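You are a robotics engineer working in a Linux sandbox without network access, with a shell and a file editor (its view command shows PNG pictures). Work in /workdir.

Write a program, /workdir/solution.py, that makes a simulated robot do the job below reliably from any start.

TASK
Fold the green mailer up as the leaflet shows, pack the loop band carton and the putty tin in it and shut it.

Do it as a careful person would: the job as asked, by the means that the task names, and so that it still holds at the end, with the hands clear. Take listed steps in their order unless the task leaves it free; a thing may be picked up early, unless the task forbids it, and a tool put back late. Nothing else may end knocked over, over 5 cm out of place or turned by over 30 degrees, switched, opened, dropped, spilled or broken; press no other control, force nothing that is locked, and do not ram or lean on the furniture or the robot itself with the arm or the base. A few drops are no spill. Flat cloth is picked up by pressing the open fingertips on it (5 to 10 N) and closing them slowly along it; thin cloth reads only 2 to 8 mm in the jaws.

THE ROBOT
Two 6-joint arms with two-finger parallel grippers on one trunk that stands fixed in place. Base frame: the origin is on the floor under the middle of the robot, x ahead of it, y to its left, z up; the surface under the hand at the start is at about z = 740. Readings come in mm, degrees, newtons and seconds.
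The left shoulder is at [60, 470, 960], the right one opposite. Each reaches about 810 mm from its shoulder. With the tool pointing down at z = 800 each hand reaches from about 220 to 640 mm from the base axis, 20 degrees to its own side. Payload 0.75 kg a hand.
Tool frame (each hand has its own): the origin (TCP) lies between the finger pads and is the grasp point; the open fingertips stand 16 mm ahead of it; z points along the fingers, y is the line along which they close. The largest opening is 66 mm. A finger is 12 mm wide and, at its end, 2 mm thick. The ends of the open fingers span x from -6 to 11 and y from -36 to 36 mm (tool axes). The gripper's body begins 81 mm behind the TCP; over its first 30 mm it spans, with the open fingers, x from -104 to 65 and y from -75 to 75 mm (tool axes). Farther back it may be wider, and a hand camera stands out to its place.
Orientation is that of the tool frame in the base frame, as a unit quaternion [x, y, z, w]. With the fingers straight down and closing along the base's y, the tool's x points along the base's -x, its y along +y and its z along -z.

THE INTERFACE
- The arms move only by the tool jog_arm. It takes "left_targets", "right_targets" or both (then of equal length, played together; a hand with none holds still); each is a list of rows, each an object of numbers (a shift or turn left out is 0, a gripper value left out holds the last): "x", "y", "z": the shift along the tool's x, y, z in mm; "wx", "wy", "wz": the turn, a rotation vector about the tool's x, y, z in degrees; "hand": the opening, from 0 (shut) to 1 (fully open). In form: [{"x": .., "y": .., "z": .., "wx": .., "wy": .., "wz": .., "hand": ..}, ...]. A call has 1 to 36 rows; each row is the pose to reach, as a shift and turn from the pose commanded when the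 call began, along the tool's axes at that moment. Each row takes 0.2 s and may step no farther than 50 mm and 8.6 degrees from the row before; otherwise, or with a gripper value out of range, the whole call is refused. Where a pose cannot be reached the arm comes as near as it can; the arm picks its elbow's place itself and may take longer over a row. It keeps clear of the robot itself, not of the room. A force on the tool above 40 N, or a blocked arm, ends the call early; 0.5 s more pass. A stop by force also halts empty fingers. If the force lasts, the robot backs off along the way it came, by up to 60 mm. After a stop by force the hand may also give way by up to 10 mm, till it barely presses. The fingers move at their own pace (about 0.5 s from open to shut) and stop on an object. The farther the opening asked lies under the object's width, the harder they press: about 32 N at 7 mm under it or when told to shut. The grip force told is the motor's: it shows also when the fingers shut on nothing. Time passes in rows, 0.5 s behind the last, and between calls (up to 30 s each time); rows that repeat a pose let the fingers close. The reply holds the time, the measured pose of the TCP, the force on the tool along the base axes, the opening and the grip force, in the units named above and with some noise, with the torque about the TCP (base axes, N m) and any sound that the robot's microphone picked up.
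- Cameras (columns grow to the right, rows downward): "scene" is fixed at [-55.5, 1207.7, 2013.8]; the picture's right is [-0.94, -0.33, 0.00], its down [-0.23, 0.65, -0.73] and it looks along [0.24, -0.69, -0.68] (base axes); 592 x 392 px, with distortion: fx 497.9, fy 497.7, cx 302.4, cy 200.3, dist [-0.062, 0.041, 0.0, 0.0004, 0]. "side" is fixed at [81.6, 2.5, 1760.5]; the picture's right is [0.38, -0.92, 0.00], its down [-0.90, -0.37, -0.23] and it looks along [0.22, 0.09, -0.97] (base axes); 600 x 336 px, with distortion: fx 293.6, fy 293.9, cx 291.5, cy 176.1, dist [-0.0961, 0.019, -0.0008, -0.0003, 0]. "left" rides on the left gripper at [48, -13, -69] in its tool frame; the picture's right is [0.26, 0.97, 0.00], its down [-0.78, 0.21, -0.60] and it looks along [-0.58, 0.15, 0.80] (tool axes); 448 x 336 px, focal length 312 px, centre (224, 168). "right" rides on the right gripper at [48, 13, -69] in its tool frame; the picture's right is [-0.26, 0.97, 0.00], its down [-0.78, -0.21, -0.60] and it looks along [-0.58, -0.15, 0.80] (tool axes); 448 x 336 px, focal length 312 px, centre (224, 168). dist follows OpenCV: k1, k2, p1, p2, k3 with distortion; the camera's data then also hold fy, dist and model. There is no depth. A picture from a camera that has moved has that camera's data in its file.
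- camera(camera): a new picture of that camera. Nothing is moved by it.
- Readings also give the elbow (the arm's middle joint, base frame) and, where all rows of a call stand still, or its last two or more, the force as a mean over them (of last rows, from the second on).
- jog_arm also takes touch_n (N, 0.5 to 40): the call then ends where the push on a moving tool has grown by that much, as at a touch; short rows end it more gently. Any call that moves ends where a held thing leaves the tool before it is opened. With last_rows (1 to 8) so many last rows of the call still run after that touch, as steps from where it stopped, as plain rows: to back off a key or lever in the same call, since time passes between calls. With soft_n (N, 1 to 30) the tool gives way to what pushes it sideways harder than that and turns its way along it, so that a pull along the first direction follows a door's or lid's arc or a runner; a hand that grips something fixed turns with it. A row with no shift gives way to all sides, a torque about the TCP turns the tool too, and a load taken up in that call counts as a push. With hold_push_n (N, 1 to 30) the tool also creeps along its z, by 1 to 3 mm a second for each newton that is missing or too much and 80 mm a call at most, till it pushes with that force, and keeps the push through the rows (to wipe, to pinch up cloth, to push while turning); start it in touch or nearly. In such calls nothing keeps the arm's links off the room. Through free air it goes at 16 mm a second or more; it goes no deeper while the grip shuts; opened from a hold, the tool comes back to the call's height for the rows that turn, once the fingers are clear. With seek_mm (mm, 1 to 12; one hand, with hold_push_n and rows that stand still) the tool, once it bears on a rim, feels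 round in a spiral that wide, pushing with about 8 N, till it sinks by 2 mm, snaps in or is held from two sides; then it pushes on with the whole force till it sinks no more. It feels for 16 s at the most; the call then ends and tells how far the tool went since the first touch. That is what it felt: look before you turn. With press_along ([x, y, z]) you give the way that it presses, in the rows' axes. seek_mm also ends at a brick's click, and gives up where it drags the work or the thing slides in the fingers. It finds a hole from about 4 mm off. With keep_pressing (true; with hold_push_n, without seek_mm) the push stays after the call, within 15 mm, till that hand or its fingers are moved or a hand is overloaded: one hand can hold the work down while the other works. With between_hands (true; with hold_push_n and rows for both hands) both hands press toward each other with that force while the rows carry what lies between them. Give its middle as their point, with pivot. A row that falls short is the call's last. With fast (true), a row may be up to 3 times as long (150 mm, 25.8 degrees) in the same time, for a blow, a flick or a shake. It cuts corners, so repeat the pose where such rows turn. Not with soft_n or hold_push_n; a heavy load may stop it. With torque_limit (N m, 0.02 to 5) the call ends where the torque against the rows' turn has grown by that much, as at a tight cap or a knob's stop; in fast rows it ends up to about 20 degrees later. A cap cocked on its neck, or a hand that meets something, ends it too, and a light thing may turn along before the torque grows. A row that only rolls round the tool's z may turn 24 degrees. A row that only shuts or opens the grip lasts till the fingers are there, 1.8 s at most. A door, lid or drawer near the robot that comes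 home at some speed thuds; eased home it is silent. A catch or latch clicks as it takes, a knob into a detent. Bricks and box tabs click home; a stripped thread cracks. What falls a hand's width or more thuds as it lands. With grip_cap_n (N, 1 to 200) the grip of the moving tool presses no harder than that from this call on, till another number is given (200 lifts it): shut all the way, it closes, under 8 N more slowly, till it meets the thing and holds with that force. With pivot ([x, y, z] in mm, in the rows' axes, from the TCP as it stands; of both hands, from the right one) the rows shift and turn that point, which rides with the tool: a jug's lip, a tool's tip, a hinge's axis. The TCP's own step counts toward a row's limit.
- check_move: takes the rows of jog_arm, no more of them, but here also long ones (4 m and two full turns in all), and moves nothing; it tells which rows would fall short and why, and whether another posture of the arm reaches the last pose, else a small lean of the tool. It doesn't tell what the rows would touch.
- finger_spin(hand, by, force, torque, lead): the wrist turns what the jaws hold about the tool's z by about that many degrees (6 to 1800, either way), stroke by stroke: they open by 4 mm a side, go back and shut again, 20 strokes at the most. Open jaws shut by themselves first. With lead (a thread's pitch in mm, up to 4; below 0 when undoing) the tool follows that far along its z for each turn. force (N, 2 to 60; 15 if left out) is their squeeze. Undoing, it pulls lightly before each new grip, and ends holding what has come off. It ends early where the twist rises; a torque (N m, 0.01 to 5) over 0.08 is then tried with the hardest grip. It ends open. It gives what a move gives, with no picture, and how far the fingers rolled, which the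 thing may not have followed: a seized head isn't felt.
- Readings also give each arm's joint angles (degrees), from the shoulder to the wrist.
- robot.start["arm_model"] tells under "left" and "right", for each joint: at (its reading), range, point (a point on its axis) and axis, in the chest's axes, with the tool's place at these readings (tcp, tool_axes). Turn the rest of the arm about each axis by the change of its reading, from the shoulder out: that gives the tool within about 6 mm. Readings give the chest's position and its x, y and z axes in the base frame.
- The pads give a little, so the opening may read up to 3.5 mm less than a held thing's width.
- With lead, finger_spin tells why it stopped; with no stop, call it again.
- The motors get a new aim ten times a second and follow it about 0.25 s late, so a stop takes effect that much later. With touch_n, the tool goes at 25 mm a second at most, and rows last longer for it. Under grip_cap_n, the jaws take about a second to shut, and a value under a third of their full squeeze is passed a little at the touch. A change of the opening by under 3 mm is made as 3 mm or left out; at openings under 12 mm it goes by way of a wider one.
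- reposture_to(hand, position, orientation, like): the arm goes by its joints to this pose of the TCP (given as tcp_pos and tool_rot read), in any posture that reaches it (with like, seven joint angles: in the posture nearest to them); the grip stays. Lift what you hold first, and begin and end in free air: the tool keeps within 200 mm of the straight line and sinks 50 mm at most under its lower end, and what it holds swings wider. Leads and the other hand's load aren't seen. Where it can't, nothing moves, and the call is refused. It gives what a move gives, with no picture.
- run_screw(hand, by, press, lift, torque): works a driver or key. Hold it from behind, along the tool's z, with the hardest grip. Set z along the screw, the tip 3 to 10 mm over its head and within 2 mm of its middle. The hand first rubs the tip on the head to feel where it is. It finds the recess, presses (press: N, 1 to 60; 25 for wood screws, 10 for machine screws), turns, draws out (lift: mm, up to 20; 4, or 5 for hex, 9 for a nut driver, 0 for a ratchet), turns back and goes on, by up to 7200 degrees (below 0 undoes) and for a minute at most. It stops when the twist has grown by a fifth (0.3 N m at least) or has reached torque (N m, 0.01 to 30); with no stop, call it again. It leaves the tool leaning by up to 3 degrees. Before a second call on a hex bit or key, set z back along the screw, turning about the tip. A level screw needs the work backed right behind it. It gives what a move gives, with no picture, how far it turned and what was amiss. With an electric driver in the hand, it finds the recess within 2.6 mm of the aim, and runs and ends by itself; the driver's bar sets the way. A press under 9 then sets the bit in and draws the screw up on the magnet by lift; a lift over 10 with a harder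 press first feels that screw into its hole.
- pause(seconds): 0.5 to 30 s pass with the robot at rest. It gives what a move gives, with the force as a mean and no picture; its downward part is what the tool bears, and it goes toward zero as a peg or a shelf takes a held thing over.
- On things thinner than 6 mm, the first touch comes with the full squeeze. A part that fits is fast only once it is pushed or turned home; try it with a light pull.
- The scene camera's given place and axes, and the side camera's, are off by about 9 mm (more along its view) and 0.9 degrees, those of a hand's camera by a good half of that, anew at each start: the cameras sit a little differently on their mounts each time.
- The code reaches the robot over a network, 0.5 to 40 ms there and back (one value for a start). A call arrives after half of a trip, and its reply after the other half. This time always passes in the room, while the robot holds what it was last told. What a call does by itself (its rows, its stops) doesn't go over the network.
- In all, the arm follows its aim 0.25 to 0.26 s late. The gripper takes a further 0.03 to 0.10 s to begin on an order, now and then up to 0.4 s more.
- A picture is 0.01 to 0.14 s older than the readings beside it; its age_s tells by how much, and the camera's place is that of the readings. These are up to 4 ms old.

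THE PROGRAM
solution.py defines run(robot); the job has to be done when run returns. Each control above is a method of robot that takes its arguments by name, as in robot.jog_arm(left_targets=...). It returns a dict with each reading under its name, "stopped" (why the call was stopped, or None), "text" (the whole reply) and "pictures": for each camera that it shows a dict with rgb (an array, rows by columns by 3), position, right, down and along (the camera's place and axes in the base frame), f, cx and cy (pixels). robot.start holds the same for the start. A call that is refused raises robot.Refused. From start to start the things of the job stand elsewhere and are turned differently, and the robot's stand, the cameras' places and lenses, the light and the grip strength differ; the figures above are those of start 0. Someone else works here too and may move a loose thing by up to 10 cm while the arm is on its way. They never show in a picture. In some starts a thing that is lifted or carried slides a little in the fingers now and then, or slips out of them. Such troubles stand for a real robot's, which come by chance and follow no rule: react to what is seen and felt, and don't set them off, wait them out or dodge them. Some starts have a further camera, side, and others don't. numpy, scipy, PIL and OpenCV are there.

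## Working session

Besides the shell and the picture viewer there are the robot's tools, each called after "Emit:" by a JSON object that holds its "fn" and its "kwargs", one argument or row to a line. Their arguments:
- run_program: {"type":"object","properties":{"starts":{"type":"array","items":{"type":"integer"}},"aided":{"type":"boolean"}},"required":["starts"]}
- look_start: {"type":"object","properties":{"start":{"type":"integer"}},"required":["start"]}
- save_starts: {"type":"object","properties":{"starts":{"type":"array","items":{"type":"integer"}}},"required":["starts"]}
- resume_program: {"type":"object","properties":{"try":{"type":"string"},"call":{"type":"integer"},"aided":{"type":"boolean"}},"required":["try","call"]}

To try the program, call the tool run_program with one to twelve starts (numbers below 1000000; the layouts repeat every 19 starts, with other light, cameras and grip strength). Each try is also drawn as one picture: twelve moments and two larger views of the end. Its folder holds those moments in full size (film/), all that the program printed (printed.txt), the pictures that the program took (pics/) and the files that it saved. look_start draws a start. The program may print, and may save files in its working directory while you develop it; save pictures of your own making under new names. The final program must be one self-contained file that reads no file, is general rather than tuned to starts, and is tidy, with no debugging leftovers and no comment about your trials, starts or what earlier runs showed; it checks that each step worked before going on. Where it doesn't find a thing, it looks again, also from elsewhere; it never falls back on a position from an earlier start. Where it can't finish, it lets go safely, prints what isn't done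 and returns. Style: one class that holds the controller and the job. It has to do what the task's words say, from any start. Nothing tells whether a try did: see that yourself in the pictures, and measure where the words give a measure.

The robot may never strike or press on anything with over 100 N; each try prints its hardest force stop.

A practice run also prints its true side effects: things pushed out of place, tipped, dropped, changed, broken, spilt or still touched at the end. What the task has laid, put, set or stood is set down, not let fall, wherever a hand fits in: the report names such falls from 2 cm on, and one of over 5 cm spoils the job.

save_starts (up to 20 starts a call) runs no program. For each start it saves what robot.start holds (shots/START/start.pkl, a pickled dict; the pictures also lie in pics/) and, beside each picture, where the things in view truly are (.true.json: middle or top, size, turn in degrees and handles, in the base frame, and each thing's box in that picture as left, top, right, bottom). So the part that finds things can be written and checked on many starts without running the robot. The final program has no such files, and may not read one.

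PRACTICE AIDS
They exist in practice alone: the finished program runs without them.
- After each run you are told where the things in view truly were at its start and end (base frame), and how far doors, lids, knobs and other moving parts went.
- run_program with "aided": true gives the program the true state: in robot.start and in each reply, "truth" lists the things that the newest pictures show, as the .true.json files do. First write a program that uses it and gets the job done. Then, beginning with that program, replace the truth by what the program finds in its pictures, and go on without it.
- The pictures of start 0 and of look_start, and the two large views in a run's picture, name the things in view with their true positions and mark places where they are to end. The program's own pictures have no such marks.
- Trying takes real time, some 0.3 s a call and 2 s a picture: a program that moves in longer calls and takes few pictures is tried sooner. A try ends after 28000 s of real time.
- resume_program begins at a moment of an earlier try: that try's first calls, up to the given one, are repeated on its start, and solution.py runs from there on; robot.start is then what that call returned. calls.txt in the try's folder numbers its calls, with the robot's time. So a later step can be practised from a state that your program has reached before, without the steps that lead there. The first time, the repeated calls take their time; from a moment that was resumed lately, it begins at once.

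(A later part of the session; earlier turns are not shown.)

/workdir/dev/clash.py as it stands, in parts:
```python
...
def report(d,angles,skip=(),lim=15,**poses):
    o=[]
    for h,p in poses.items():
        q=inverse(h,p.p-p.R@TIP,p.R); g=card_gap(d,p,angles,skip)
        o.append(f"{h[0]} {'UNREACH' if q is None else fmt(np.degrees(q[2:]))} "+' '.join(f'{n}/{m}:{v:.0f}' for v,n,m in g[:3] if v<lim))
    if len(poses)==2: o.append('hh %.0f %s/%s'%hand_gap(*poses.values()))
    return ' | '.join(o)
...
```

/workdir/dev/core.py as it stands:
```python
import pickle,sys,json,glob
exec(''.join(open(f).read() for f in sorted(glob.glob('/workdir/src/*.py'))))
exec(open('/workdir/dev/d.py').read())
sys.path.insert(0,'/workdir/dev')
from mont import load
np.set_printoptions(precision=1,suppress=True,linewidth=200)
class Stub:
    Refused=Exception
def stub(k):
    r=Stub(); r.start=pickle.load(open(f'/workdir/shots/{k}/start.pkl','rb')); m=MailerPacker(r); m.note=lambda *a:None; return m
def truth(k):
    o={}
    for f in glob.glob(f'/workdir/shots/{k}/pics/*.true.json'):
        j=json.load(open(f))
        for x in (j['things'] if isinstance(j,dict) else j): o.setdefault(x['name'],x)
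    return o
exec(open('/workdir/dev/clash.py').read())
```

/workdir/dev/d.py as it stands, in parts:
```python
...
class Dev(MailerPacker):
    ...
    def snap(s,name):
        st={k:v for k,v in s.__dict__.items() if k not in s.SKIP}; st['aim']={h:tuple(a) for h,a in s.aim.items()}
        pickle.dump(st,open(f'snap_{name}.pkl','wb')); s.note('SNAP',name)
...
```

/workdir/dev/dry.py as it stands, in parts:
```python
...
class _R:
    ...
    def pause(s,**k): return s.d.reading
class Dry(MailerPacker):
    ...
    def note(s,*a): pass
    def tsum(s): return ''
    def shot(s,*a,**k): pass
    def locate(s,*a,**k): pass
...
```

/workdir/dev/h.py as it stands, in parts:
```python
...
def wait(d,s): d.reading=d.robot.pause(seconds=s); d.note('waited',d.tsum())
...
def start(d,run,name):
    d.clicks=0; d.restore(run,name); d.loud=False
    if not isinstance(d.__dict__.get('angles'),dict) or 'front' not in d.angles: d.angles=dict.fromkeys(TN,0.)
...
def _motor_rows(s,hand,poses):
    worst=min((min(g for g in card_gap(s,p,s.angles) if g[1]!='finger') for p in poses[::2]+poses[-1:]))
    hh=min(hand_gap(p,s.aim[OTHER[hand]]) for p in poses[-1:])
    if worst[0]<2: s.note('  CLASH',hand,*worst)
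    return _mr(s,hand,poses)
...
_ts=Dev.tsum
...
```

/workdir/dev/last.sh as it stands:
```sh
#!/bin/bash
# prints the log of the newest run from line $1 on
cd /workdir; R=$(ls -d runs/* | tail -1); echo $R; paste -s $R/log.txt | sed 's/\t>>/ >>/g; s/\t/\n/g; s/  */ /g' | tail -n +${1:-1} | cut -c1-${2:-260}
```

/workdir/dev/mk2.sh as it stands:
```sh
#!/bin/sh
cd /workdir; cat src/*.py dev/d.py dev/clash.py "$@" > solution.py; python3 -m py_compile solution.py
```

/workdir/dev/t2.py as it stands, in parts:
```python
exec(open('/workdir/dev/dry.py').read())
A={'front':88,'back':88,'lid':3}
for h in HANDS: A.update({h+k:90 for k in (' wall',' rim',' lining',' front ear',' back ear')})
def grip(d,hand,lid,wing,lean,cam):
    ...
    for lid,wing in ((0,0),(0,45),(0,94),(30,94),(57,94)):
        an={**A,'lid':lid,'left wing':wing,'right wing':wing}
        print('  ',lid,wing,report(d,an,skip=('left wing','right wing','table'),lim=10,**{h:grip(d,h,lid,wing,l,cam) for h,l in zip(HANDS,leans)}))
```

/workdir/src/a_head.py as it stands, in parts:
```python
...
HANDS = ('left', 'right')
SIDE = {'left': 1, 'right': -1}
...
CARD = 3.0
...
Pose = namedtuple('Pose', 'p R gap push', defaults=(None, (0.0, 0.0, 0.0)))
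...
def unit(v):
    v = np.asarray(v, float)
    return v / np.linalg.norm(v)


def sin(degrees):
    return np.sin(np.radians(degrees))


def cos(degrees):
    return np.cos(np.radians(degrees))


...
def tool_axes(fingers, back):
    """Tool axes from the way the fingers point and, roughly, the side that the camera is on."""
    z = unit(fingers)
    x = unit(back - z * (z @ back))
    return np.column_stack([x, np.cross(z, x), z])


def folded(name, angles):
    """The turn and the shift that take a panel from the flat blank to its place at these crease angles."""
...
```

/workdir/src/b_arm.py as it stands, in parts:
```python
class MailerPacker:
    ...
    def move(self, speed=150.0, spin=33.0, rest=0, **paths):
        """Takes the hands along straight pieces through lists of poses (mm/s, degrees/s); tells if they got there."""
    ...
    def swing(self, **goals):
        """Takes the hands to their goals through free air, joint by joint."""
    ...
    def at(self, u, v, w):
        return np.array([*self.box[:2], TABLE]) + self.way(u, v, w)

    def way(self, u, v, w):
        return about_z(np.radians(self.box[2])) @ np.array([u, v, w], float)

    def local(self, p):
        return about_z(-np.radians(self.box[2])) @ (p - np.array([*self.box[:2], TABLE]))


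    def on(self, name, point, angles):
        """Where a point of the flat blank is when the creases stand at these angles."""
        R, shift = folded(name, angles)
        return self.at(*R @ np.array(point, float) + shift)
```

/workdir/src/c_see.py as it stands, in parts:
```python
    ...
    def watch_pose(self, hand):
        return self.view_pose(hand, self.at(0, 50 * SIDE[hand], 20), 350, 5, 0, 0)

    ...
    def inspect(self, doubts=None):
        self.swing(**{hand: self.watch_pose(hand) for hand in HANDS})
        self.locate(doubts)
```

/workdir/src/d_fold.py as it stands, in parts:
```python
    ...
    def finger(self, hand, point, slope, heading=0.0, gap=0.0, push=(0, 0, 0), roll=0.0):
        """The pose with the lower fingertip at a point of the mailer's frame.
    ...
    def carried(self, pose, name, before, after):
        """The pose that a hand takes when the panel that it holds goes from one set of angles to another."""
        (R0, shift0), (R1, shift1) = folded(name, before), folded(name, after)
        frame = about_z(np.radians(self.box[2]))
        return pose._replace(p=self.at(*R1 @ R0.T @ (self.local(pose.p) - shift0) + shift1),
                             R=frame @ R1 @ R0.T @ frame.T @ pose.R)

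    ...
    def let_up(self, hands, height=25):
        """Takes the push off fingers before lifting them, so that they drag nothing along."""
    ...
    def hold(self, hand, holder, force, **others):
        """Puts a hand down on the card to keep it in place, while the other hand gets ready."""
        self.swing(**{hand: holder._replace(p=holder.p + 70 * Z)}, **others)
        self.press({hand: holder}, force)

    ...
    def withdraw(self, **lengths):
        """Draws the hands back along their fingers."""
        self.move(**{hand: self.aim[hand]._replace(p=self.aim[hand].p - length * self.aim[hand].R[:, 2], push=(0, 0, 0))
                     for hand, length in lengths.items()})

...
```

View /workdir/dev/a.png

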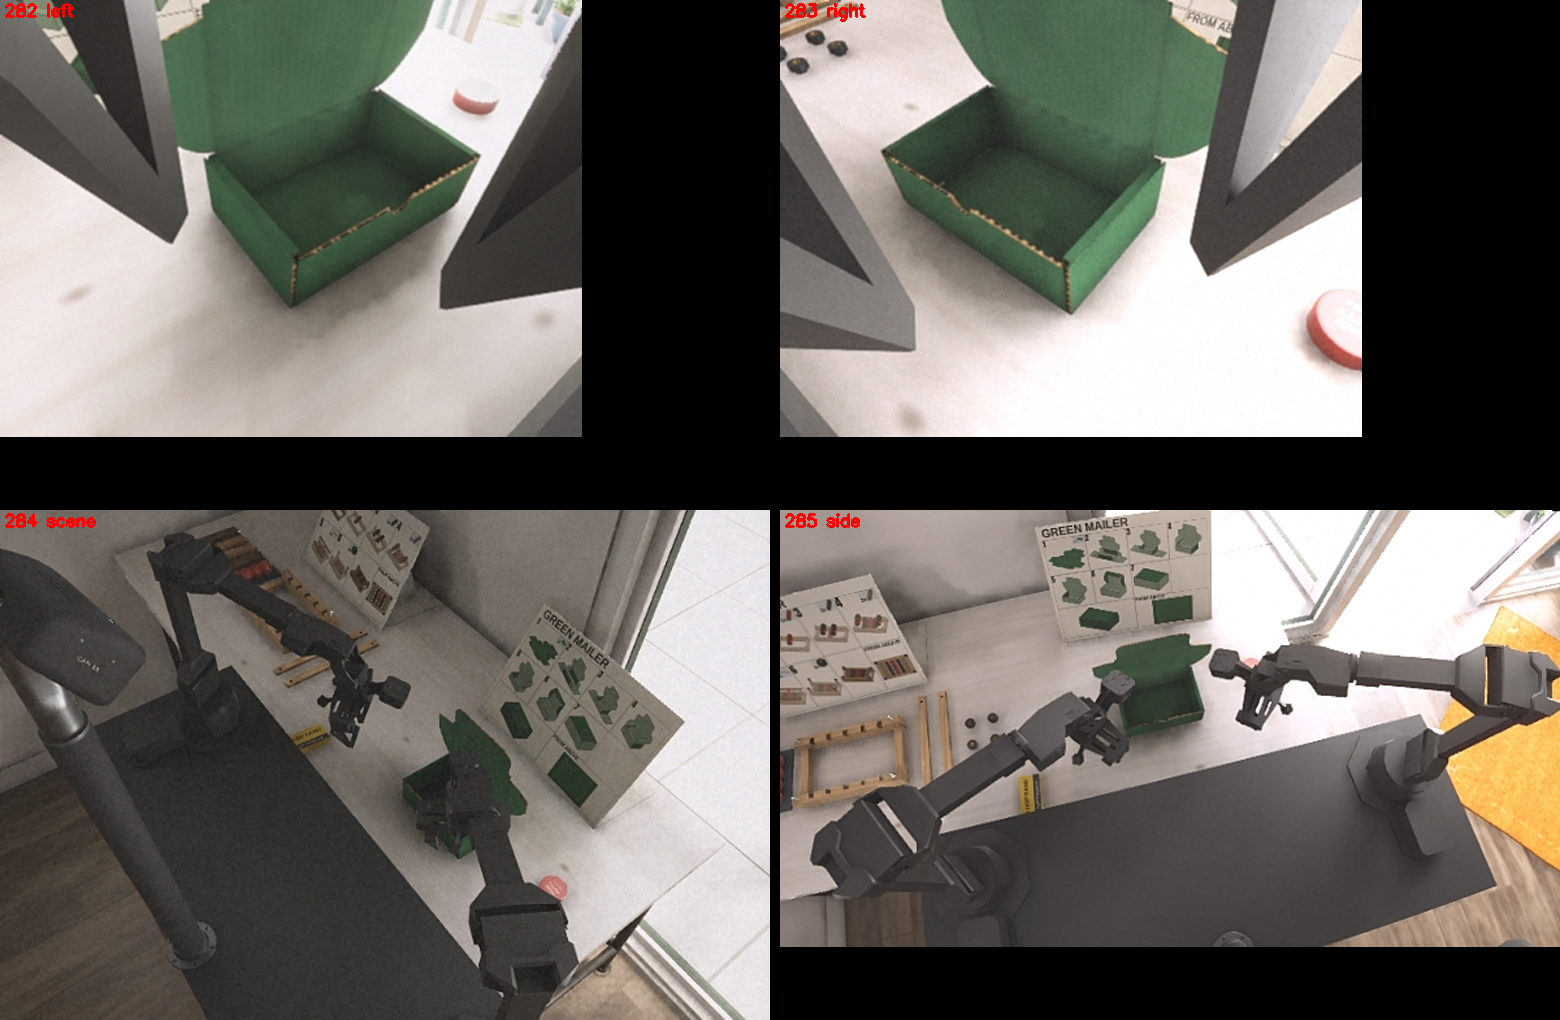

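```bash
cd /workdir; cat > src/e_shut.py <<'EOF'

    def rim_pose(self, hand, u=-5.0):
        return self.finger(hand, (u, 96 * SIDE[hand], 67), 50, 10)

    def wing_grip(self, hand, wing, lid, gap=0.0, back=0.0):
        side = SIDE[hand]
        fingers = self.way(-cos(18), -side * sin(18), 0)
        flat = Pose(self.at(208, 117 * side, CARD / 2) - back * fingers, tool_axes(fingers, self.way(0, side, 0)), gap)
        return self.carried(flat, hand + ' wing', {}, {'back': self.angles['back'], 'lid': lid, hand + ' wing': wing})

    def fold_wings(self):
        """Turns both wings in and lowers the lid till the linings hold them."""
        def grips(*states, **more):
            return {hand: [self.wing_grip(hand, self.angles[hand + ' wing'] if wing is None else wing, lid, **more)
                           for wing, lid in states] for hand in HANDS}

        lid = self.angles['lid']
        self.swing(**{hand: self.wing_grip(hand, self.angles[hand + ' wing'], lid, 40, 70) for hand in HANDS})
        self.move(**grips((None, lid), gap=40), speed=80)
        self.move(**grips((None, lid)), rest=4)
        self.note('pinched', self.tsum())
        self.move(**grips(*[(wing, 0) for wing in np.linspace(10, 94, 7)]), speed=40, spin=20, rest=2)
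        self.note('turned', self.tsum())
        self.move(**grips(*[(94, lid) for lid in np.linspace(10, 55, 6)]), speed=40, spin=20, rest=2)
        self.note('lowered', self.tsum())
        self.shot('scene')
        self.reading = self.robot.pause(seconds=10)
        self.move(**grips((90, 48)), speed=40)
        self.move(**grips((90, 48), gap=14), rest=3)
        self.note('opened', self.tsum())
        self.withdraw(left=55, right=55)
        self.move(**{hand: self.aim[hand]._replace(p=self.aim[hand].p + self.way(0, 70 * SIDE[hand], 30)) for hand in HANDS})
        self.angles.update({'left wing': 88.0, 'right wing': 88.0, 'lid': 40.0})

    def flap_grip(self, flap, lid, gap=0.0, back=0.0):
        flat = Pose(self.at(278, 66 + back, CARD / 2), tool_axes(self.way(0, -1, 0), self.way(1, 0, 0)), gap)
        return self.carried(flat, 'flap', {}, {'back': self.angles['back'], 'lid': lid, 'flap': flap})

    def fold_flap(self):
        """Breaks the flap's crease, with the other hand on the rim."""
        lid, flap = self.angles['lid'], self.angles['flap']
        self.hold('right', self.rim_pose('right'), 12, left=self.flap_grip(flap, lid, 40, 70))
        self.move(left=self.flap_grip(flap, lid, 40), speed=80)
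        self.move(left=self.flap_grip(flap, lid), rest=4)
        self.note('pinched', self.tsum())
        self.move(left=[self.flap_grip(bend, 45) for bend in np.linspace(10, 105, 8)], speed=40, spin=25, rest=2)
        self.note('turned', self.tsum())
        self.shot('scene')
        self.reading = self.robot.pause(seconds=10)
        self.move(left=[self.flap_grip(bend, 45) for bend in (90, 75, 60)], speed=40, spin=25)
        self.move(left=self.flap_grip(60, 45, 20), rest=3)
        self.withdraw(left=70)
        self.angles.update({'lid': 45.0, 'flap': 60.0})

    def flap_pusher(self, flap, lid, force=0.0, off=0.0):
        angles = {**self.angles, 'lid': lid, 'flap': flap}
        normal = folded('flap', angles)[0][:, 2]
        tip = self.local(self.on('flap', (274, 10, -2 - off), angles))
        return self.finger('left', tip, 40, 70, push=force * normal, roll=90)

    def tuck_flap(self):
        lid, flap = self.angles['lid'], self.angles['flap']
        self.swing(left=self.flap_pusher(flap, lid, off=50))
        self.move(left=self.flap_pusher(flap, lid, off=8), speed=80)
        for state in ((flap, lid, 0), (80, lid, 1), (100, 50, 2), (115, 55, 2.5), (117, 62, 2.5), (115, 68, 2.5), (110, 72, 2)):
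            self.move(left=self.flap_pusher(*state), speed=25)
            self.note('pushed', state, self.tsum())
        self.shot('scene')
        self.withdraw(left=40)
EOF
cat > /tmp/t.py <<'EOF'
exec(open('/workdir/dev/dry.py').read())
A={'front':88,'back':88,'lid':5}
for h in HANDS: A.update({h+' '+k:90 for k in('wall','rim','lining','front ear','back ear')})
d=Dry((394,7,0),A); d.aim={h:d.watch_pose(h) for h in HANDS}
d.hold('left',d.rim_pose('left'),22); d.let_up(['left'],50)
d.fold_wings(); d.inspect(); d.fold_flap(); d.tuck_flap(); print(d.T)
for st in ((60,45),(115,55),(110,72)): print(report(d,{**d.angles,'flap':st[0],'lid':st[1]},left=d.flap_pusher(*st),right=d.rim_pose('right')))
for st in ((0,40),(60,45),(105,45)): print(report(d,{**d.angles,'flap':st[0],'lid':st[1]},left=d.flap_grip(*st),right=d.rim_pose('right')))
for st in ((0,0),(94,0),(94,25),(94,55)): print(report(d,{**d.angles,'flap':0,'left wing':st[0],'right wing':st[0],'lid':st[1]},**{h:d.wing_grip(h,*st) for h in HANDS}))
EOF
python3 /tmp/t.py
```

```text
fold_wings:1070 hh 13 (rail/rail)
fold_wings:1072 hh 13 (rail/rail)
fold_wings:1076 hh 19 (rail/rail)
72.09999999999998
l 102,-69,40,102 finger/flap:9 | r 110,71,27,-13 finger/right wing:8 finger/right rim:14 finger/right wall:15 | hh 108 finger/rail
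l 103,-76,38,111 finger/flap:8 finger/lid:14 | r 110,71,27,-13 finger/right wing:9 finger/right rim:14 finger/right wall:15 | hh 95 rail/cam
l 104,-82,38,119 finger/flap:5 finger/lid:9 | r 110,71,27,-13 finger/right wing:9 finger/lid:13 finger/right rim:14 | hh 91 rail/cam
l 119,117,76,-12 finger/flap:0 | r 110,71,27,-13 finger/right wing:8 finger/right rim:14 finger/right wall:15 | hh 180 finger/rail
l 121,120,79,-84 finger/flap:0 finger/left wing:11 | r 110,71,27,-13 finger/right wing:8 finger/right rim:14 finger/right wall:15 | hh 184 finger/rail
l 118,119,79,-130 finger/flap:0 finger/left wing:0 | r 110,71,27,-13 finger/right wing:8 finger/right rim:14 finger/right wall:15 | hh 184 finger/finger
l 75,18,65,-61 finger/left wing:0 | r 72,17,66,-60 finger/right wing:0 | hh 97 housing/housing
l 75,-14,65,60 finger/left wing:0 | r 71,-14,66,60 finger/right wing:0 | hh 13 rail/rail
l 99,-52,49,100 finger/left wing:0 | r 95,-51,50,99 finger/right wing:0 | hh 13 rail/rail
l 108,-92,66,148 finger/left wing:0 | r 105,-90,66,146 finger/right wing:0 | hh 13 rail/rail
```

```bash
cd /workdir; sed -i 's/self.at(278, 66 + back/self.at(280, 69 + back/; s/np.linspace(10, 105, 8)/np.linspace(10, 99, 8)/' src/e_shut.py
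cat > dev/e33.py <<'EOF'
def main(d):
    start(d,'049_start16','box')
    d.hold('left',d.rim_pose('left'),22); d.note('22N',d.tip('left'),d.tsum()); d.let_up(['left'],50)
    d.fold_wings(); d.note('wings',d.tsum()); d.inspect({'lid':15}); d.snap('wings')
    d.fold_flap(); d.note('flap',d.tsum()); d.swing(left=d.watch_pose('left')); d.locate({'lid':10,'flap':15},['left']); d.snap('flap')
    d.tuck_flap(); d.note('tucked',d.tsum()); d.swing(left=d.watch_pose('left')); d.locate({'lid':10,'flap':15},['left']); d.snap('tucked')
EOF
sed -i 's/^    if worst\[0\]<2:/    if worst[0]<2 and s.loud:/' dev/h.py
cat >> dev/h.py <<'EOF'
def _tsum2(s):
    t=_ts(s); return ' '.join(w for w in t.split() if ':' not in w or w.split(':')[0] not in s.__dict__.get('hide',()) and abs(float(w.split(':')[1]))>2)
Dev.tsum=_tsum2
EOF
sed -i "s/start(d,'049_start16','box')/start(d,'049_start16','box'); d.hide=('LFE','RFE','LBE','RBE','LOW','ROW','RIW','RWT','FW')/" dev/e33.py
sh dev/mk2.sh dev/h.py dev/e33.py; wc -l src/*
```

```text
  282 src/a_head.py
  195 src/b_arm.py
  172 src/c_calib.py
   88 src/c_see.py
  311 src/d_fold.py
   69 src/e_shut.py
 1117 total
```

Emit:
{"fn": "resume_program", "kwargs": {
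  "try": "049_start16",
  "call": 285,
  "aided": true
}}

```text
start 16: the program ran to its end; ended at 701 s after 44 calls; force stops 0; side effects: pack box right roll is still touched; picture: runs/050_start16/film.png
truly, at the start (base frame, mm): green mailer middle [311.0, -11.0, 741.0], turned -88.0 degrees; loop band carton middle [234.0, 358.0, 749.0], turned -5.0 degrees; green mailer inside top [315.0, -11.0, 743.0], turned -88.0 degrees; putty tin middle [430.0, -255.0, 749.0], turned 87.0 degrees; green mailer right outer wall middle [314.0, -141.0, 741.0], turned to 0.0 degrees (shut 90.0, open 0.0); green mailer right back ear middle [406.0, -131.0, 741.0], turned to 0.0 degrees (shut 90.0, open 0.0); green mailer right wall top middle [315.0, -176.0, 741.0], turned to 0.0 degrees (shut 90.0, open 0.0); green mailer back wall middle [404.0, -8.0, 741.0], turned to -0.0 degrees (shut 90.0, open 0.0); green mailer right inner wall middle [316.0, -210.0, 741.0], turned to 0.0 degrees (shut 90.0, open 0.0); green mailer right front ear middle [222.0, -136.0, 741.0], turned to -0.0 degrees (shut 90.0, open 0.0); green mailer front wall middle [218.0, -13.0, 741.0], turned to 0.0 degrees (shut 90.0, open 0.0); green mailer left outer wall middle [307.0, 119.0, 741.0], turned to 0.0 degrees (shut 90.0, open 0.0); green mailer left wall top middle [306.0, 154.0, 741.0], turned to 0.0 degrees (shut 90.0, open 0.0); green mailer left back ear middle [399.0, 114.0, 741.0], turned to 0.0 degrees (shut 90.0, open 0.0); green mailer left inner wall middle [305.0, 188.0, 741.0], turned to 0.0 degrees (shut 90.0, open 0.0); green mailer right lid wing middle [499.0, -116.0, 741.0], turned to 0.0 degrees (shut 90.0, open 0.0)
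truly, at the end (base frame, mm): green mailer middle [395.0, 3.0, 741.0], turned -91.0 degrees; loop band carton middle [234.0, 358.0, 749.0], turned -5.0 degrees; green mailer inside top [399.0, 3.0, 743.0], turned -91.0 degrees; putty tin middle [432.0, -265.0, 749.0], turned 86.0 degrees; green mailer right wall top middle [394.0, -92.0, 805.0], turned to 86.6 degrees (shut 90.0, open 0.0); green mailer right lid wing middle [399.0, -86.0, 839.0], turned to 86.5 degrees (shut 90.0, open 0.0); green mailer right outer wall middle [394.0, -96.0, 773.0], turned to 89.6 degrees (shut 90.0, open 0.0); green mailer right inner wall middle [394.0, -88.0, 774.0], turned to 92.8 degrees (shut 90.0, open 0.0); green mailer lid middle [420.0, 2.0, 853.0], turned to 35.9 degrees (shut 90.0, open 0.0); green mailer front wall middle [333.0, 4.0, 773.0], turned to 88.2 degrees (shut 90.0, open 0.0); green mailer back wall middle [456.0, 2.0, 773.0], turned to 90.8 degrees (shut 90.0, open 0.0); green mailer tuck flap middle [357.0, 4.0, 896.0], turned to 61.3 degrees (shut 90.0, open 0.0); green mailer left lid wing middle [402.0, 91.0, 839.0], turned to 86.7 degrees (shut 90.0, open 0.0); green mailer left wall top middle [397.0, 98.0, 805.0], turned to 77.6 degrees (shut 90.0, open 0.0); green mailer left inner wall middle [397.0, 94.0, 775.0], turned to 101.6 degrees (shut 90.0, open 0.0); green mailer left front ear middle [362.0, 99.0, 773.0], turned to 89.5 degrees (shut 90.0, open 0.0)
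truly, parts that move: green mailer right outer wall turns from 90 (shut) to 0 (open) degrees: 0 at the start, 0 to 90 on the way, 89.6 at the end; green mailer right back ear turns from 90 (shut) to 0 (open) degrees: 0 at the start, 0 to 89.6 on the way, 89.6 at the end; green mailer right wall top turns from 90 (shut) to 0 (open) degrees: 0 at the start, 0 to 86.8 on the way, 86.6 at the end; green mailer back wall turns from 90 (shut) to 0 (open) degrees: -0 at the start, -0 to 91.2 on the way, 90.8 at the end; green mailer right inner wall turns from 90 (shut) to 0 (open) degrees: 0 at the start, 0 to 99.6 on the way, 92.8 at the end; green mailer right front ear turns from 90 (shut) to 0 (open) degrees: -0 at the start, -0 to 89.6 on the way, 89.5 at the end; green mailer front wall turns from 90 (shut) to 0 (open) degrees: 0 at the start, 0 to 88.3 on the way, 88.2 at the end; green mailer left outer wall turns from 90 (shut) to 0 (open) degrees: 0 at the start, 0 to 90.4 on the way, 89.7 at the end
```

```bash
cd /workdir; bash dev/last.sh 1 200; python3 dev/mont.py 50 c=3 s=0.9
```

```text
runs/050_start16
288 22N -3.73,97.63,66.00 @388,2,742 y0 t0 BW:88.6 L:5.2 LIW:102.1 LLW:-5.5 LWT:77.1
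292 pinched @390,2,742 y-1 t0 L:5.8 LIW:101.8 LLW:-5.3 LWT:77.4
293 turned @385,2,747 y-1 t5 L:4.2 LIW:101.8 LLW:93.4 LWT:77.4 RLW:93.3
294 lowered @394,3,742 y-1 t0 L:51.8 LIW:101.6 LLW:93.6 LWT:77.6 RLW:93.5
298 opened @394,2,741 y-1 t0 L:36 LIW:101.6 LLW:86.8 LWT:77.6 RLW:86.6
300 wings @394,2,741 y-1 t0 LIW:101.6 LLW:86.8 LWT:77.6 RLW:86.6
303 LOC 399.35,5.81,-0.56 vs 394.00,2.00,-1.00 share 0.74 FW=87.7~0.3(88.2) BW=93.3~0.4(88.6) L=33.6~0.5(36.0) LFE=89.8~4.0(89.5) LBE=90.0~4.0(89.6) LOW=90.3~0.7(89.7) LWT=90.0~4.0(77.6) LIW=90.0~4.0(
303 SNAP wings
308 pinched @394,2,741 y-1 t0 BW:91.2 L:36.6 LLW:86.9 LWT:77.6 RLW:87.4
309 turned @394,3,741 y0 t0 L:48.6 LIW:101.6 LLW:88 LWT:77.6 RLW:88 TF:95.5
314 flap @394,3,741 y0 t0 L:36.9 LIW:101.6 LLW:87 LWT:77.6 RLW:86.8
316 LOC 399.38,5.20,-0.30 vs 394.00,3.00,0.00 share 0.85 FW=87.5~0.5(88.3) BW=92.0~0.6(91.2) L=35.9~0.9(36.3) TF=55.5~0.6(56.2) LFE=89.7~4.0(89.5) LBE=90.0~4.0(89.6) LOW=89.9~0.9(89.7) LWT=90.0~4.0(77
316 SNAP flap
319 pushed 55.46,35.88,0 @394,3,741 y0 t0 BW:91.2 L:35.6 LLW:86.7 LWT:77.6 RLW:86.5 TF:57.4
320 pushed 80,35.88,1 @394,3,741 y0 t0 BW:91.2 L:37.5 LLW:87.1 LWT:77.6 RLW:86.9 TF:76.5
321 pushed 100,50,2 @394,3,741 y0 t0 BW:91.2 L:50.6 LLW:88.1 LWT:77.6 RLW:88.1 TF:93.2
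322 pushed 115,55,2.50 @395,3,741 y-1 t0 L:50.4 LIW:101.6 LLW:88 LWT:77.6 RLW:88 TF:104.5
323 pushed 117,62,2.50 @396,3,741 y-1 t0 L:47 LIW:101.6 LLW:87.9 LWT:77.6 RLW:87.9 TF:112
324 pushed 115,68,2.50 @396,3,741 y-1 t0 L:36.6 LIW:101.6 LLW:86.8 LWT:77.6 RLW:86.6 TF:61.3
325 pushed 110,72,2 @396,3,741 y-1 t0 L:36.4 LIW:101.6 LLW:86.8 LWT:77.6 RLW:86.6 TF:61.3
327 tucked @395,3,741 y-1 t0 BW:90.8 L:36.3 LLW:86.8 LWT:77.6 RLW:86.6 TF:61.3
329 LOC 401.25,5.24,-0.94 vs 395.00,3.00,-1.00 share 0.86 FW=87.3~0.4(88.2) BW=91.7~0.6(90.8) L=35.3~0.8(35.9) TF=61.6~0.7(61.3) LFE=89.5~4.0(89.5) LBE=90.0~4.0(89.6) LOW=89.9~0.9(89.7) LWT=90.1~4.0(7
329 SNAP tucked
(1059, 1599, 3)
```

View /workdir/dev/a.png

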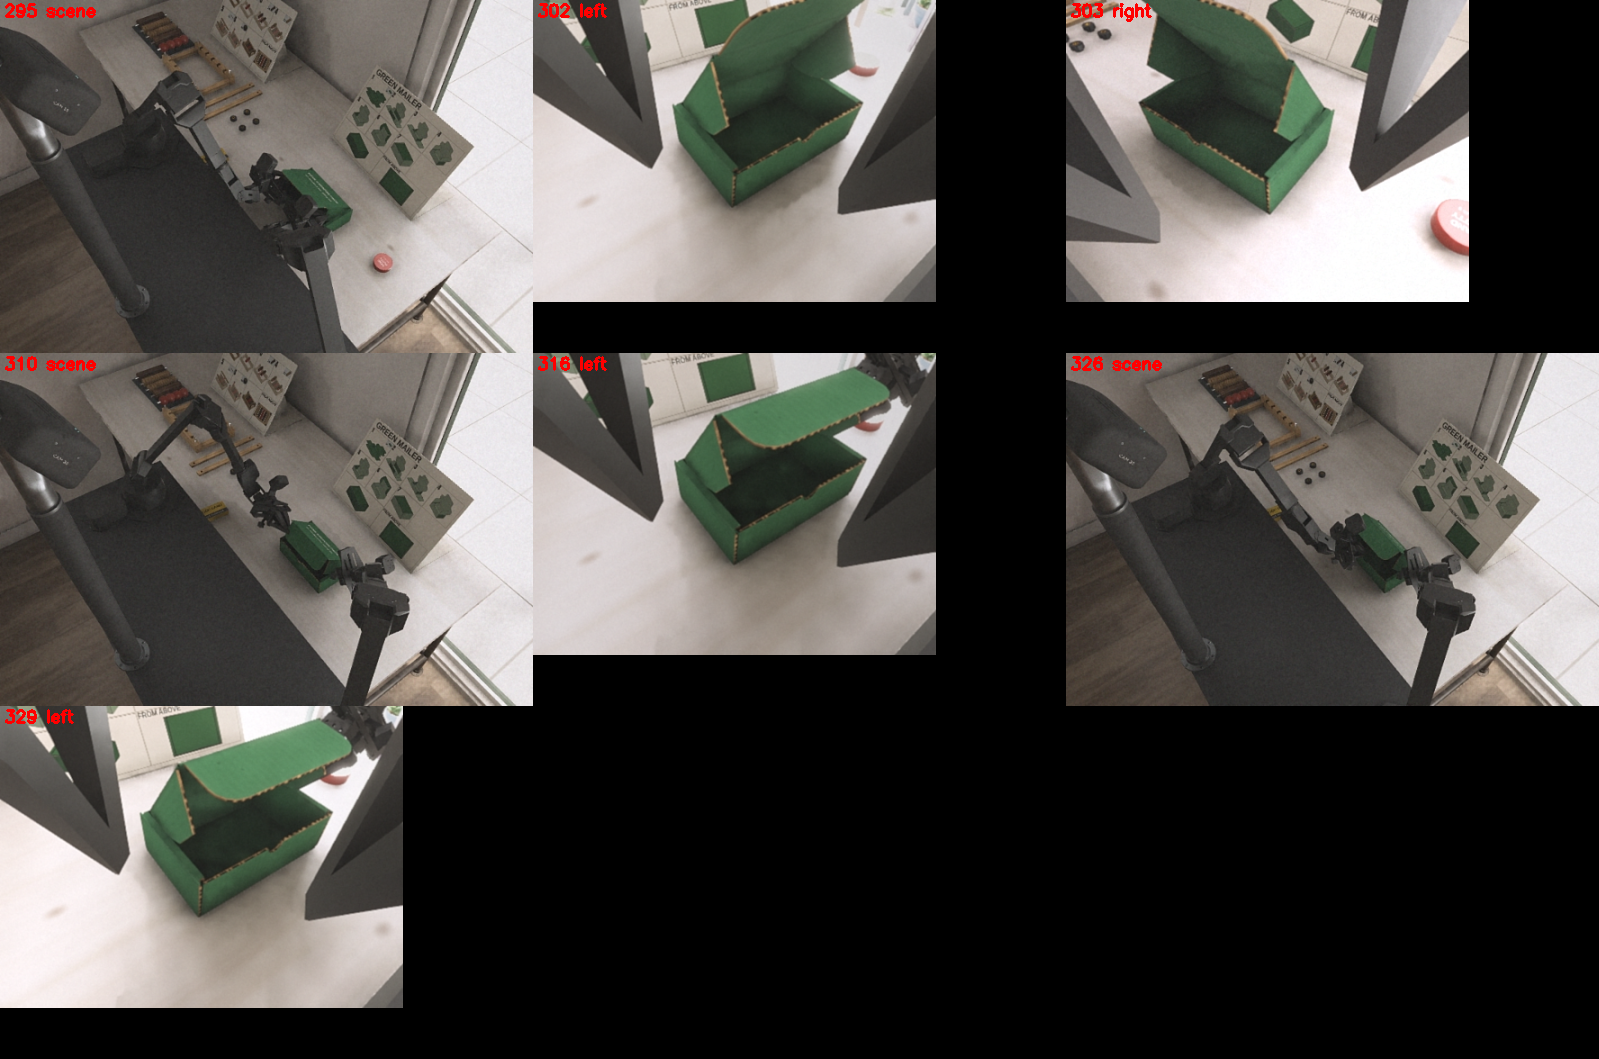

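```bash
cd /workdir; python3 - <<'EOF'
s=open('src/e_shut.py').read()
i=s.index('    def flap_pusher')
s=s[:i]+'''    def fork(self, flap, lid, force=0.0, off=0.0, wider=0.0):
        """The pose with one fingertip on the lid and one on the flap, astride the crease between them."""
        angles = {**self.angles, 'lid': lid, 'flap': flap}
        upper, lower = self.on('lid', (220, 15, 0), angles), self.on('flap', (268.4, 15, 0), angles)
        across = unit(lower - upper)
        fingers, gap = np.cross(self.way(0, -1, 0), across), np.linalg.norm(lower - upper) + wider
        return Pose(upper + across * gap / 2 - off * fingers, tool_axes(fingers, self.way(0, CAM, 0)), gap, force * fingers)

    def tuck_flap(self):
        lid, flap = self.angles['lid'], self.angles['flap']
        self.swing(left=self.fork(flap, lid, off=60))
        self.move(left=self.fork(flap, lid, off=6), speed=80)
        for state in ((flap, lid, 0), (80, 42, 2), (100, 48, 3.5), (118, 54, 5), (118, 62, 5), (114, 68, 5), (107, 74, 4)):
            self.move(left=self.fork(*state), speed=25, spin=15)
            self.note('pushed', state, self.tsum())
        self.shot('scene')
        self.move(left=self.fork(107, 74, 3, wider=20), speed=25, rest=2)
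        self.note('opened', self.tsum())
        self.move(left=[self.fork(107, lid, 4, wider=20)._replace(push=-4 * Z) for lid in (82, 92)], speed=25, rest=2)
        self.note('shut', self.tsum())
        self.reading = self.robot.pause(seconds=15)
        self.let_up(['left'], 40)
        self.angles.update({'lid': 88.0, 'flap': 92.0})
CAM=1
'''
open('src/e_shut.py','w').write(s)
EOF
cat > /tmp/t.py <<'EOF'
exec(open('/workdir/dev/dry.py').read())
A={'front':88,'back':91,'lid':36,'flap':56,'left wing':88,'right wing':88}
for h in HANDS: A.update({h+' '+k:90 for k in('wall','rim','lining','front ear','back ear')})
d=Dry((399,5,0),A)
for CAM in(1,-1):
  for st in ((56,36),(118,54),(107,74),(107,92,0,0,20)): print(report(d,{**d.angles,'flap':st[0],'lid':st[1]},left=d.fork(*st),right=d.rim_pose('right')), d.fork(*st).R[:,2], d.fork(*st).gap)
EOF
python3 /tmp/t.py
```

```text
l UNREACH finger/flap:15 finger/lid:15 | r 110,70,27,-12 finger/right wing:8 finger/right rim:14 finger/right wall:15 | hh 52 housing/rail [-0.4 -0.  -0.9] 44.14307818272973
l 75,-25,59,-15 finger/flap:9 finger/lid:9 | r 110,70,27,-12 finger/right wing:9 finger/right rim:14 finger/right wall:15 | hh 34 housing/rail [ 0.4  0.  -0.9] 27.499344727752995
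l 86,-48,52,10 finger/flap:11 finger/lid:11 | r 110,70,27,-12 finger/right wing:10 finger/lid:11 finger/right rim:14 | hh 42 housing/cam [ 0.6  0.  -0.8] 31.200993460616495
l 89,-74,58,38 motor/stand:9 finger/lid:11 finger/front:14 | r 110,70,27,-12 finger/right rim:14 finger/right wall:15 | hh 57 housing/cam [ 0.8  0.  -0.6] 51.2009934606165
l UNREACH finger/flap:15 finger/lid:15 | r 110,70,27,-12 finger/right wing:8 finger/right rim:14 finger/right wall:15 | hh 62 cam/rail [-0.4 -0.  -0.9] 44.14307818272973
l 78,-25,58,165 finger/flap:9 finger/lid:9 | r 110,70,27,-12 finger/right wing:9 finger/right rim:14 finger/right wall:15 | hh 50 cam/rail [ 0.4  0.  -0.9] 27.499344727752995
l 88,-49,51,-170 finger/flap:11 finger/lid:11 | r 110,70,27,-12 finger/right wing:10 finger/lid:11 finger/right rim:14 | hh 60 cam/cam [ 0.6  0.  -0.8] 31.200993460616495
l 92,-75,57,-141 motor/stand:9 finger/lid:11 finger/front:14 | r 110,70,27,-12 finger/right rim:14 finger/right wall:15 | hh 74 cam/cam [ 0.8  0.  -0.6] 51.2009934606165
```

```bash
cd /workdir; python3 - <<'EOF'
s=open('src/e_shut.py').read()
i=s.index('        across = unit(lower'); j=s.index('    def tuck_flap')
s=s[:i]+'''        square = 180 - lid - flap / 2
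        slope, gap = np.clip(square, 55, 82), np.linalg.norm(lower - upper) + wider
        across, inward = self.way(-sin(slope), 0, -cos(slope)), self.way(cos(slope), 0, -sin(slope))
        fingers = cos(15) * inward + self.way(0, -sin(15), 0)
        middle = lower - across * gap / 2 if square > slope else upper + across * gap / 2
        return Pose(middle - off * fingers, tool_axes(fingers, self.way(0, 1, 0)), gap, force * inward)

'''+s[j:].replace('CAM=1\n','')
open('src/e_shut.py','w').write(s)
EOF
cat > /tmp/t.py <<'EOF'
exec(open('/workdir/dev/dry.py').read())
A={'front':88,'back':91,'lid':36,'flap':56,'left wing':88,'right wing':88}
for h in HANDS: A.update({h+' '+k:90 for k in('wall','rim','lining','front ear','back ear')})
d=Dry((399,5,0),A)
for st in ((56,36,0,60),(56,36),(118,54),(107,74),(107,92,0,0,20)): print(report(d,{**d.angles,'flap':st[0],'lid':st[1]},left=d.fork(*st),right=d.rim_pose('right')), d.fork(*st).R[:,2], d.fork(*st).gap)
EOF
python3 /tmp/t.py
cat > dev/e34.py <<'EOF'
def main(d):
    start(d,'050_start16','flap')
    d.tuck_flap(); d.note('tucked',d.tsum()); d.let_up(['right'],50); d.inspect({'lid':10}); d.snap('shut')
    wait(d,30); wait(d,30)
    for v in (94,92):
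        d.hold('left',d.finger('left',(-5,v,68),60,10),24); d.note('24N',d.tip('left'),d.tsum()); d.let_up(['left'],50)
    d.inspect({'lid':10}); d.shot('scene')
EOF
sh dev/mk2.sh dev/h.py dev/e34.py
```

```text
l 72,3,66,-39  | r 110,70,27,-12 finger/right wing:8 finger/right rim:14 finger/right wall:15 | hh 133 finger/rail [ 0.1 -0.3 -1. ] 44.14307818272973
l 74,3,59,-39 finger/flap:13 | r 110,70,27,-12 finger/right wing:8 finger/right rim:14 finger/right wall:15 | hh 102 housing/rail [ 0.1 -0.3 -1. ] 44.14307818272973
l 91,-19,37,-20 finger/flap:8 finger/lid:8 | r 110,70,27,-12 finger/right wing:9 finger/right rim:14 finger/right wall:15 | hh 73 housing/rail [ 0.4 -0.3 -0.9] 27.499344727752995
l 99,-53,30,14 finger/flap:9 finger/lid:10 | r 110,70,27,-12 finger/right wing:10 finger/lid:11 finger/right rim:14 | hh 81 housing/cam [ 0.6 -0.3 -0.8] 31.200993460616495
l 101,-61,28,24 finger/lid:12 | r 110,70,27,-12 finger/right rim:14 finger/right wall:15 | hh 67 housing/cam [ 0.6 -0.3 -0.8] 51.2009934606165
```

Emit:
{"fn": "resume_program", "kwargs": {
  "try": "050_start16",
  "call": 316,
  "aided": true
}}

```text
start 16: the program ran to its end; ended at 803 s after 32 calls; force stops 0; side effects: none; picture: runs/051_start16/film.png
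truly, at the start (base frame, mm): green mailer middle [311.0, -11.0, 741.0], turned -88.0 degrees; loop band carton middle [234.0, 358.0, 749.0], turned -5.0 degrees; green mailer inside top [315.0, -11.0, 743.0], turned -88.0 degrees; putty tin middle [430.0, -255.0, 749.0], turned 87.0 degrees; green mailer right outer wall middle [314.0, -141.0, 741.0], turned to 0.0 degrees (shut 90.0, open 0.0); green mailer right back ear middle [406.0, -131.0, 741.0], turned to 0.0 degrees (shut 90.0, open 0.0); green mailer right wall top middle [315.0, -176.0, 741.0], turned to 0.0 degrees (shut 90.0, open 0.0); green mailer back wall middle [404.0, -8.0, 741.0], turned to -0.0 degrees (shut 90.0, open 0.0); green mailer right inner wall middle [316.0, -210.0, 741.0], turned to 0.0 degrees (shut 90.0, open 0.0); green mailer right front ear middle [222.0, -136.0, 741.0], turned to -0.0 degrees (shut 90.0, open 0.0); green mailer front wall middle [218.0, -13.0, 741.0], turned to 0.0 degrees (shut 90.0, open 0.0); green mailer left outer wall middle [307.0, 119.0, 741.0], turned to 0.0 degrees (shut 90.0, open 0.0); green mailer left wall top middle [306.0, 154.0, 741.0], turned to 0.0 degrees (shut 90.0, open 0.0); green mailer left back ear middle [399.0, 114.0, 741.0], turned to 0.0 degrees (shut 90.0, open 0.0); green mailer left inner wall middle [305.0, 188.0, 741.0], turned to 0.0 degrees (shut 90.0, open 0.0); green mailer right lid wing middle [499.0, -116.0, 741.0], turned to 0.0 degrees (shut 90.0, open 0.0)
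truly, at the end (base frame, mm): green mailer middle [402.0, 0.0, 741.0], turned -94.0 degrees; loop band carton middle [234.0, 358.0, 749.0], turned -5.0 degrees; green mailer inside top [406.0, 0.0, 743.0], turned -94.0 degrees; putty tin middle [432.0, -265.0, 749.0], turned 86.0 degrees; green mailer right wall top middle [396.0, -95.0, 805.0], turned to 86.6 degrees (shut 90.0, open 0.0); green mailer tuck flap middle [326.0, 5.0, 817.0], turned to 56.2 degrees (shut 90.0, open 0.0); green mailer right lid wing middle [392.0, -87.0, 797.0], turned to 88.7 degrees (shut 90.0, open 0.0); green mailer left wall top middle [408.0, 95.0, 805.0], turned to 88.8 degrees (shut 90.0, open 0.0); green mailer left lid wing middle [403.0, 88.0, 797.0], turned to 87.9 degrees (shut 90.0, open 0.0); green mailer right outer wall middle [396.0, -98.0, 773.0], turned to 89.6 degrees (shut 90.0, open 0.0); green mailer right inner wall middle [396.0, -91.0, 774.0], turned to 92.8 degrees (shut 90.0, open 0.0); green mailer left outer wall middle [408.0, 99.0, 773.0], turned to 89.6 degrees (shut 90.0, open 0.0); green mailer front wall middle [341.0, 4.0, 773.0], turned to 90.9 degrees (shut 90.0, open 0.0); green mailer lid middle [404.0, 0.0, 820.0], turned to 74.0 degrees (shut 90.0, open 0.0); green mailer back wall middle [463.0, -3.0, 773.0], turned to 91.2 degrees (shut 90.0, open 0.0); thumb nut middle [400.0, 425.0, 747.0], turned 180.0 degrees
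truly, parts that move: green mailer right outer wall turns from 90 (shut) to 0 (open) degrees: 0 at the start, 0 to 90 on the way, 89.6 at the end; green mailer right back ear turns from 90 (shut) to 0 (open) degrees: 0 at the start, 0 to 0 on the way, 0 at the end; green mailer right wall top turns from 90 (shut) to 0 (open) degrees: 0 at the start, 0 to 86.7 on the way, 86.6 at the end; green mailer back wall turns from 90 (shut) to 0 (open) degrees: -0 at the start, -0 to 91.2 on the way, 91.2 at the end; green mailer right inner wall turns from 90 (shut) to 0 (open) degrees: 0 at the start, 0 to 92.8 on the way, 92.8 at the end; green mailer right front ear turns from 90 (shut) to 0 (open) degrees: -0 at the start, -0 to 89.6 on the way, 89.6 at the end; green mailer front wall turns from 90 (shut) to 0 (open) degrees: 0 at the start, 0 to 91.3 on the way, 90.9 at the end; green mailer left outer wall turns from 90 (shut) to 0 (open) degrees: 0 at the start, 0 to 89.9 on the way, 89.6 at the end
```

```bash
cd /workdir; bash dev/last.sh 1 170; python3 dev/mont.py 51 c=3 s=0.9; python3 dev/rd.py 51 319-328 left; cat dev/rd.py
```

```text
runs/051_start16
319 pushed 55.46,35.88,0 @394,3,741 y0 t0 BW:91.2 L:35.7 LIW:101.6 LLW:86.8 LWT:77.6 RLW:86.5 TF:59.7
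320 pushed 80,42,2 @394,3,741 y0 t0 BW:91.2 L:42.4 LIW:101.6 LLW:87.7 LWT:77.6 RLW:87.7 TF:78.8
321 pushed 100,48,3.50 @394,3,741 y0 t0 BW:91.2 L:50.5 LLW:88.1 LWT:77.6 RLW:88.1 TF:91.2
322 pushed 118,54,5 @400,2,741 y-3 t0 L:59.4 LIW:101.6 LLW:88.3 LWT:77.6 RLW:88.3 TF:92.3
323 pushed 118,62,5 @400,2,741 y-3 t0 L:67.3 LIW:101.6 LLW:88.5 LWT:77.6 RLW:88.5 TF:92.2
324 pushed 114,68,5 @401,2,741 y-4 t0 L:73 LIW:101.5 LLW:88.6 LWT:77.7 RLW:88.6 TF:87.3
325 pushed 107,74,4 @401,2,741 y-4 t0 L:77.6 LIW:101.5 LLW:88.7 LWT:77.7 RLW:88.7 TF:79.8
327 opened @401,2,741 y-4 t0 L:77.1 LIW:101.3 LLW:88.7 LWT:77.9 RLW:88.7 TF:69.8
328 shut @401,1,741 y-4 t0 L:85.9 LIW:100.7 LLW:88.9 LWT:78.5 RLW:88.9 TF:59
330 tucked @402,0,741 y-4 t0 L:77.1 LIW:100.8 LLW:88.7 LWT:78.5 RLW:88.8 TF:56.3
334 LOC 396.02,4.97,-3.48 vs 402.00,0.00,-4.00 share 0.51 FW=88.8~3.8(91.2) BW=80.8~0.5(91.2) L=85.4~0.6(75.4) TF=92.4~3.5(56.2) LFE=89.7~4.0(89.6) LBE=90.0~4.0(None) LOW
334 SNAP shut
335 waited @402,0,741 y-4 t0 BW:91.2 L:75.4 LIW:100.8 LLW:88.7 LWT:78.5 RLW:88.7 TF:56.2
336 waited @402,0,741 y-4 t0 BW:91.2 L:75.4 LIW:100.8 LLW:88.7 LWT:78.5 RLW:88.7 TF:56.2
339 l -5,94,69 e -0.1,1.9,-1.9 F 3,-4,21 g0 heard: click, click @402,0,742 y-4 t0 BW:91.2 L:75 LIW:98.1 LLW:88.7 LWT:81.1 RLW:88.7 TF:56.2
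339 24N -5.11,95.89,67.07 @402,0,742 y-4 t0 BW:91.2 L:75 LIW:98.1 LLW:88.7 LWT:81.1 RLW:88.7 TF:56.2
343 24N -5.08,92.64,66.89 @402,0,741 y-4 t0 BW:91.2 L:74.1 LIW:92.5 LLW:87.9 LWT:87.9 RLW:88.7 TF:56.2
347 LOC 396.75,5.14,-3.54 vs 402.00,0.00,-4.00 share 0.43 FW=88.8~4.0(90.9) BW=82.1~0.5(91.2) L=82.8~0.6(74.0) TF=92.3~4.0(56.2) LFE=89.7~3.9(89.6) LBE=90.0~4.0(None) LOW
(706, 1599, 3)
319 aim -16,15,162 g 44 push 0.0,0.0,0.0 err -0.3,-0.7,1.4 rot 0.0,0.1,-0.2 F -0,2,3 gap 44.5 0.4  []
320 aim -25,15,141 g 39 push 0.3,-0.0,-2.0 err -0.2,-1.0,1.7 rot -0.3,0.1,-0.1 F 1,-0,7 gap 38.9 0.9  []
321 aim -29,15,125 g 33 push 0.5,-0.0,-3.5 err -2.9,-1.8,1.3 rot -0.0,0.3,-0.1 F -0,-2,8 gap 31.7 3.1  []
322 aim -32,15,114 g 27 push 2.0,0.0,-4.6 err -3.6,-1.3,-0.2 rot 0.1,0.6,-0.1 F 3,-12,2 gap 27.7 1.6  []
323 aim -38,15,101 g 27 push 2.6,0.0,-4.3 err -3.1,-1.2,-1.6 rot 0.1,0.5,0.2 F -4,-2,7 gap 27.5 0.7  []
324 aim -42,15,90 g 29 push 2.9,-0.0,-4.1 err -2.2,-0.9,-1.9 rot -0.1,0.3,0.2 F -3,0,6 gap 27.7 1.2  []
325 aim -46,15,80 g 31 push 2.3,-0.0,-3.3 err -0.5,-0.5,-1.0 rot -0.2,0.3,-0.1 F -1,-3,6 gap 31.3 1.3  []
327 aim -54,15,74 g 51 push 1.7,0.0,-2.5 err 3.3,2.1,-1.1 rot -0.1,0.2,0.4 F -2,2,4 gap 51.0 0.5  []
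328 aim -57,15,45 g 51 push 0.0,0.0,-4.0 err 4.5,0.4,11.6 rot -0.4,-0.7,0.5 F -8,12,25 gap 52.1 3.5  []
exec(open('/workdir/dev/core.py').read())
rec=load(sys.argv[1]); a,b=map(int,sys.argv[2].split('-')); h=sys.argv[3]; d=stub(16)
for r in rec:
    if a<=r['n']<=b and 'aim' in r:
        d.reading=r['reply']; d.errors=r['errors']; d.box=r['box']; p=d.pose(h); A=Pose(*r['aim'][h]); B=about_z(-np.radians(d.box[2]))
        print(r['n'],'aim',fmt(d.local(A.p)),'g',fmt(A.gap),'push',fmt(B@A.push,1),'err',fmt(B@(p.p-A.p),1),'rot',fmt(B@rotvec(p.R@A.R.T),1),'F',fmt(B@r['reply'][h+'_ft_force']),'gap',p.gap,r['reply'][h+'_finger_force'],(r['reply']['stopped'] or '')[:50],[l[:80] for l in r['reply']['text'].split('\n') if 'sound' in l or 'heard' in l])
```

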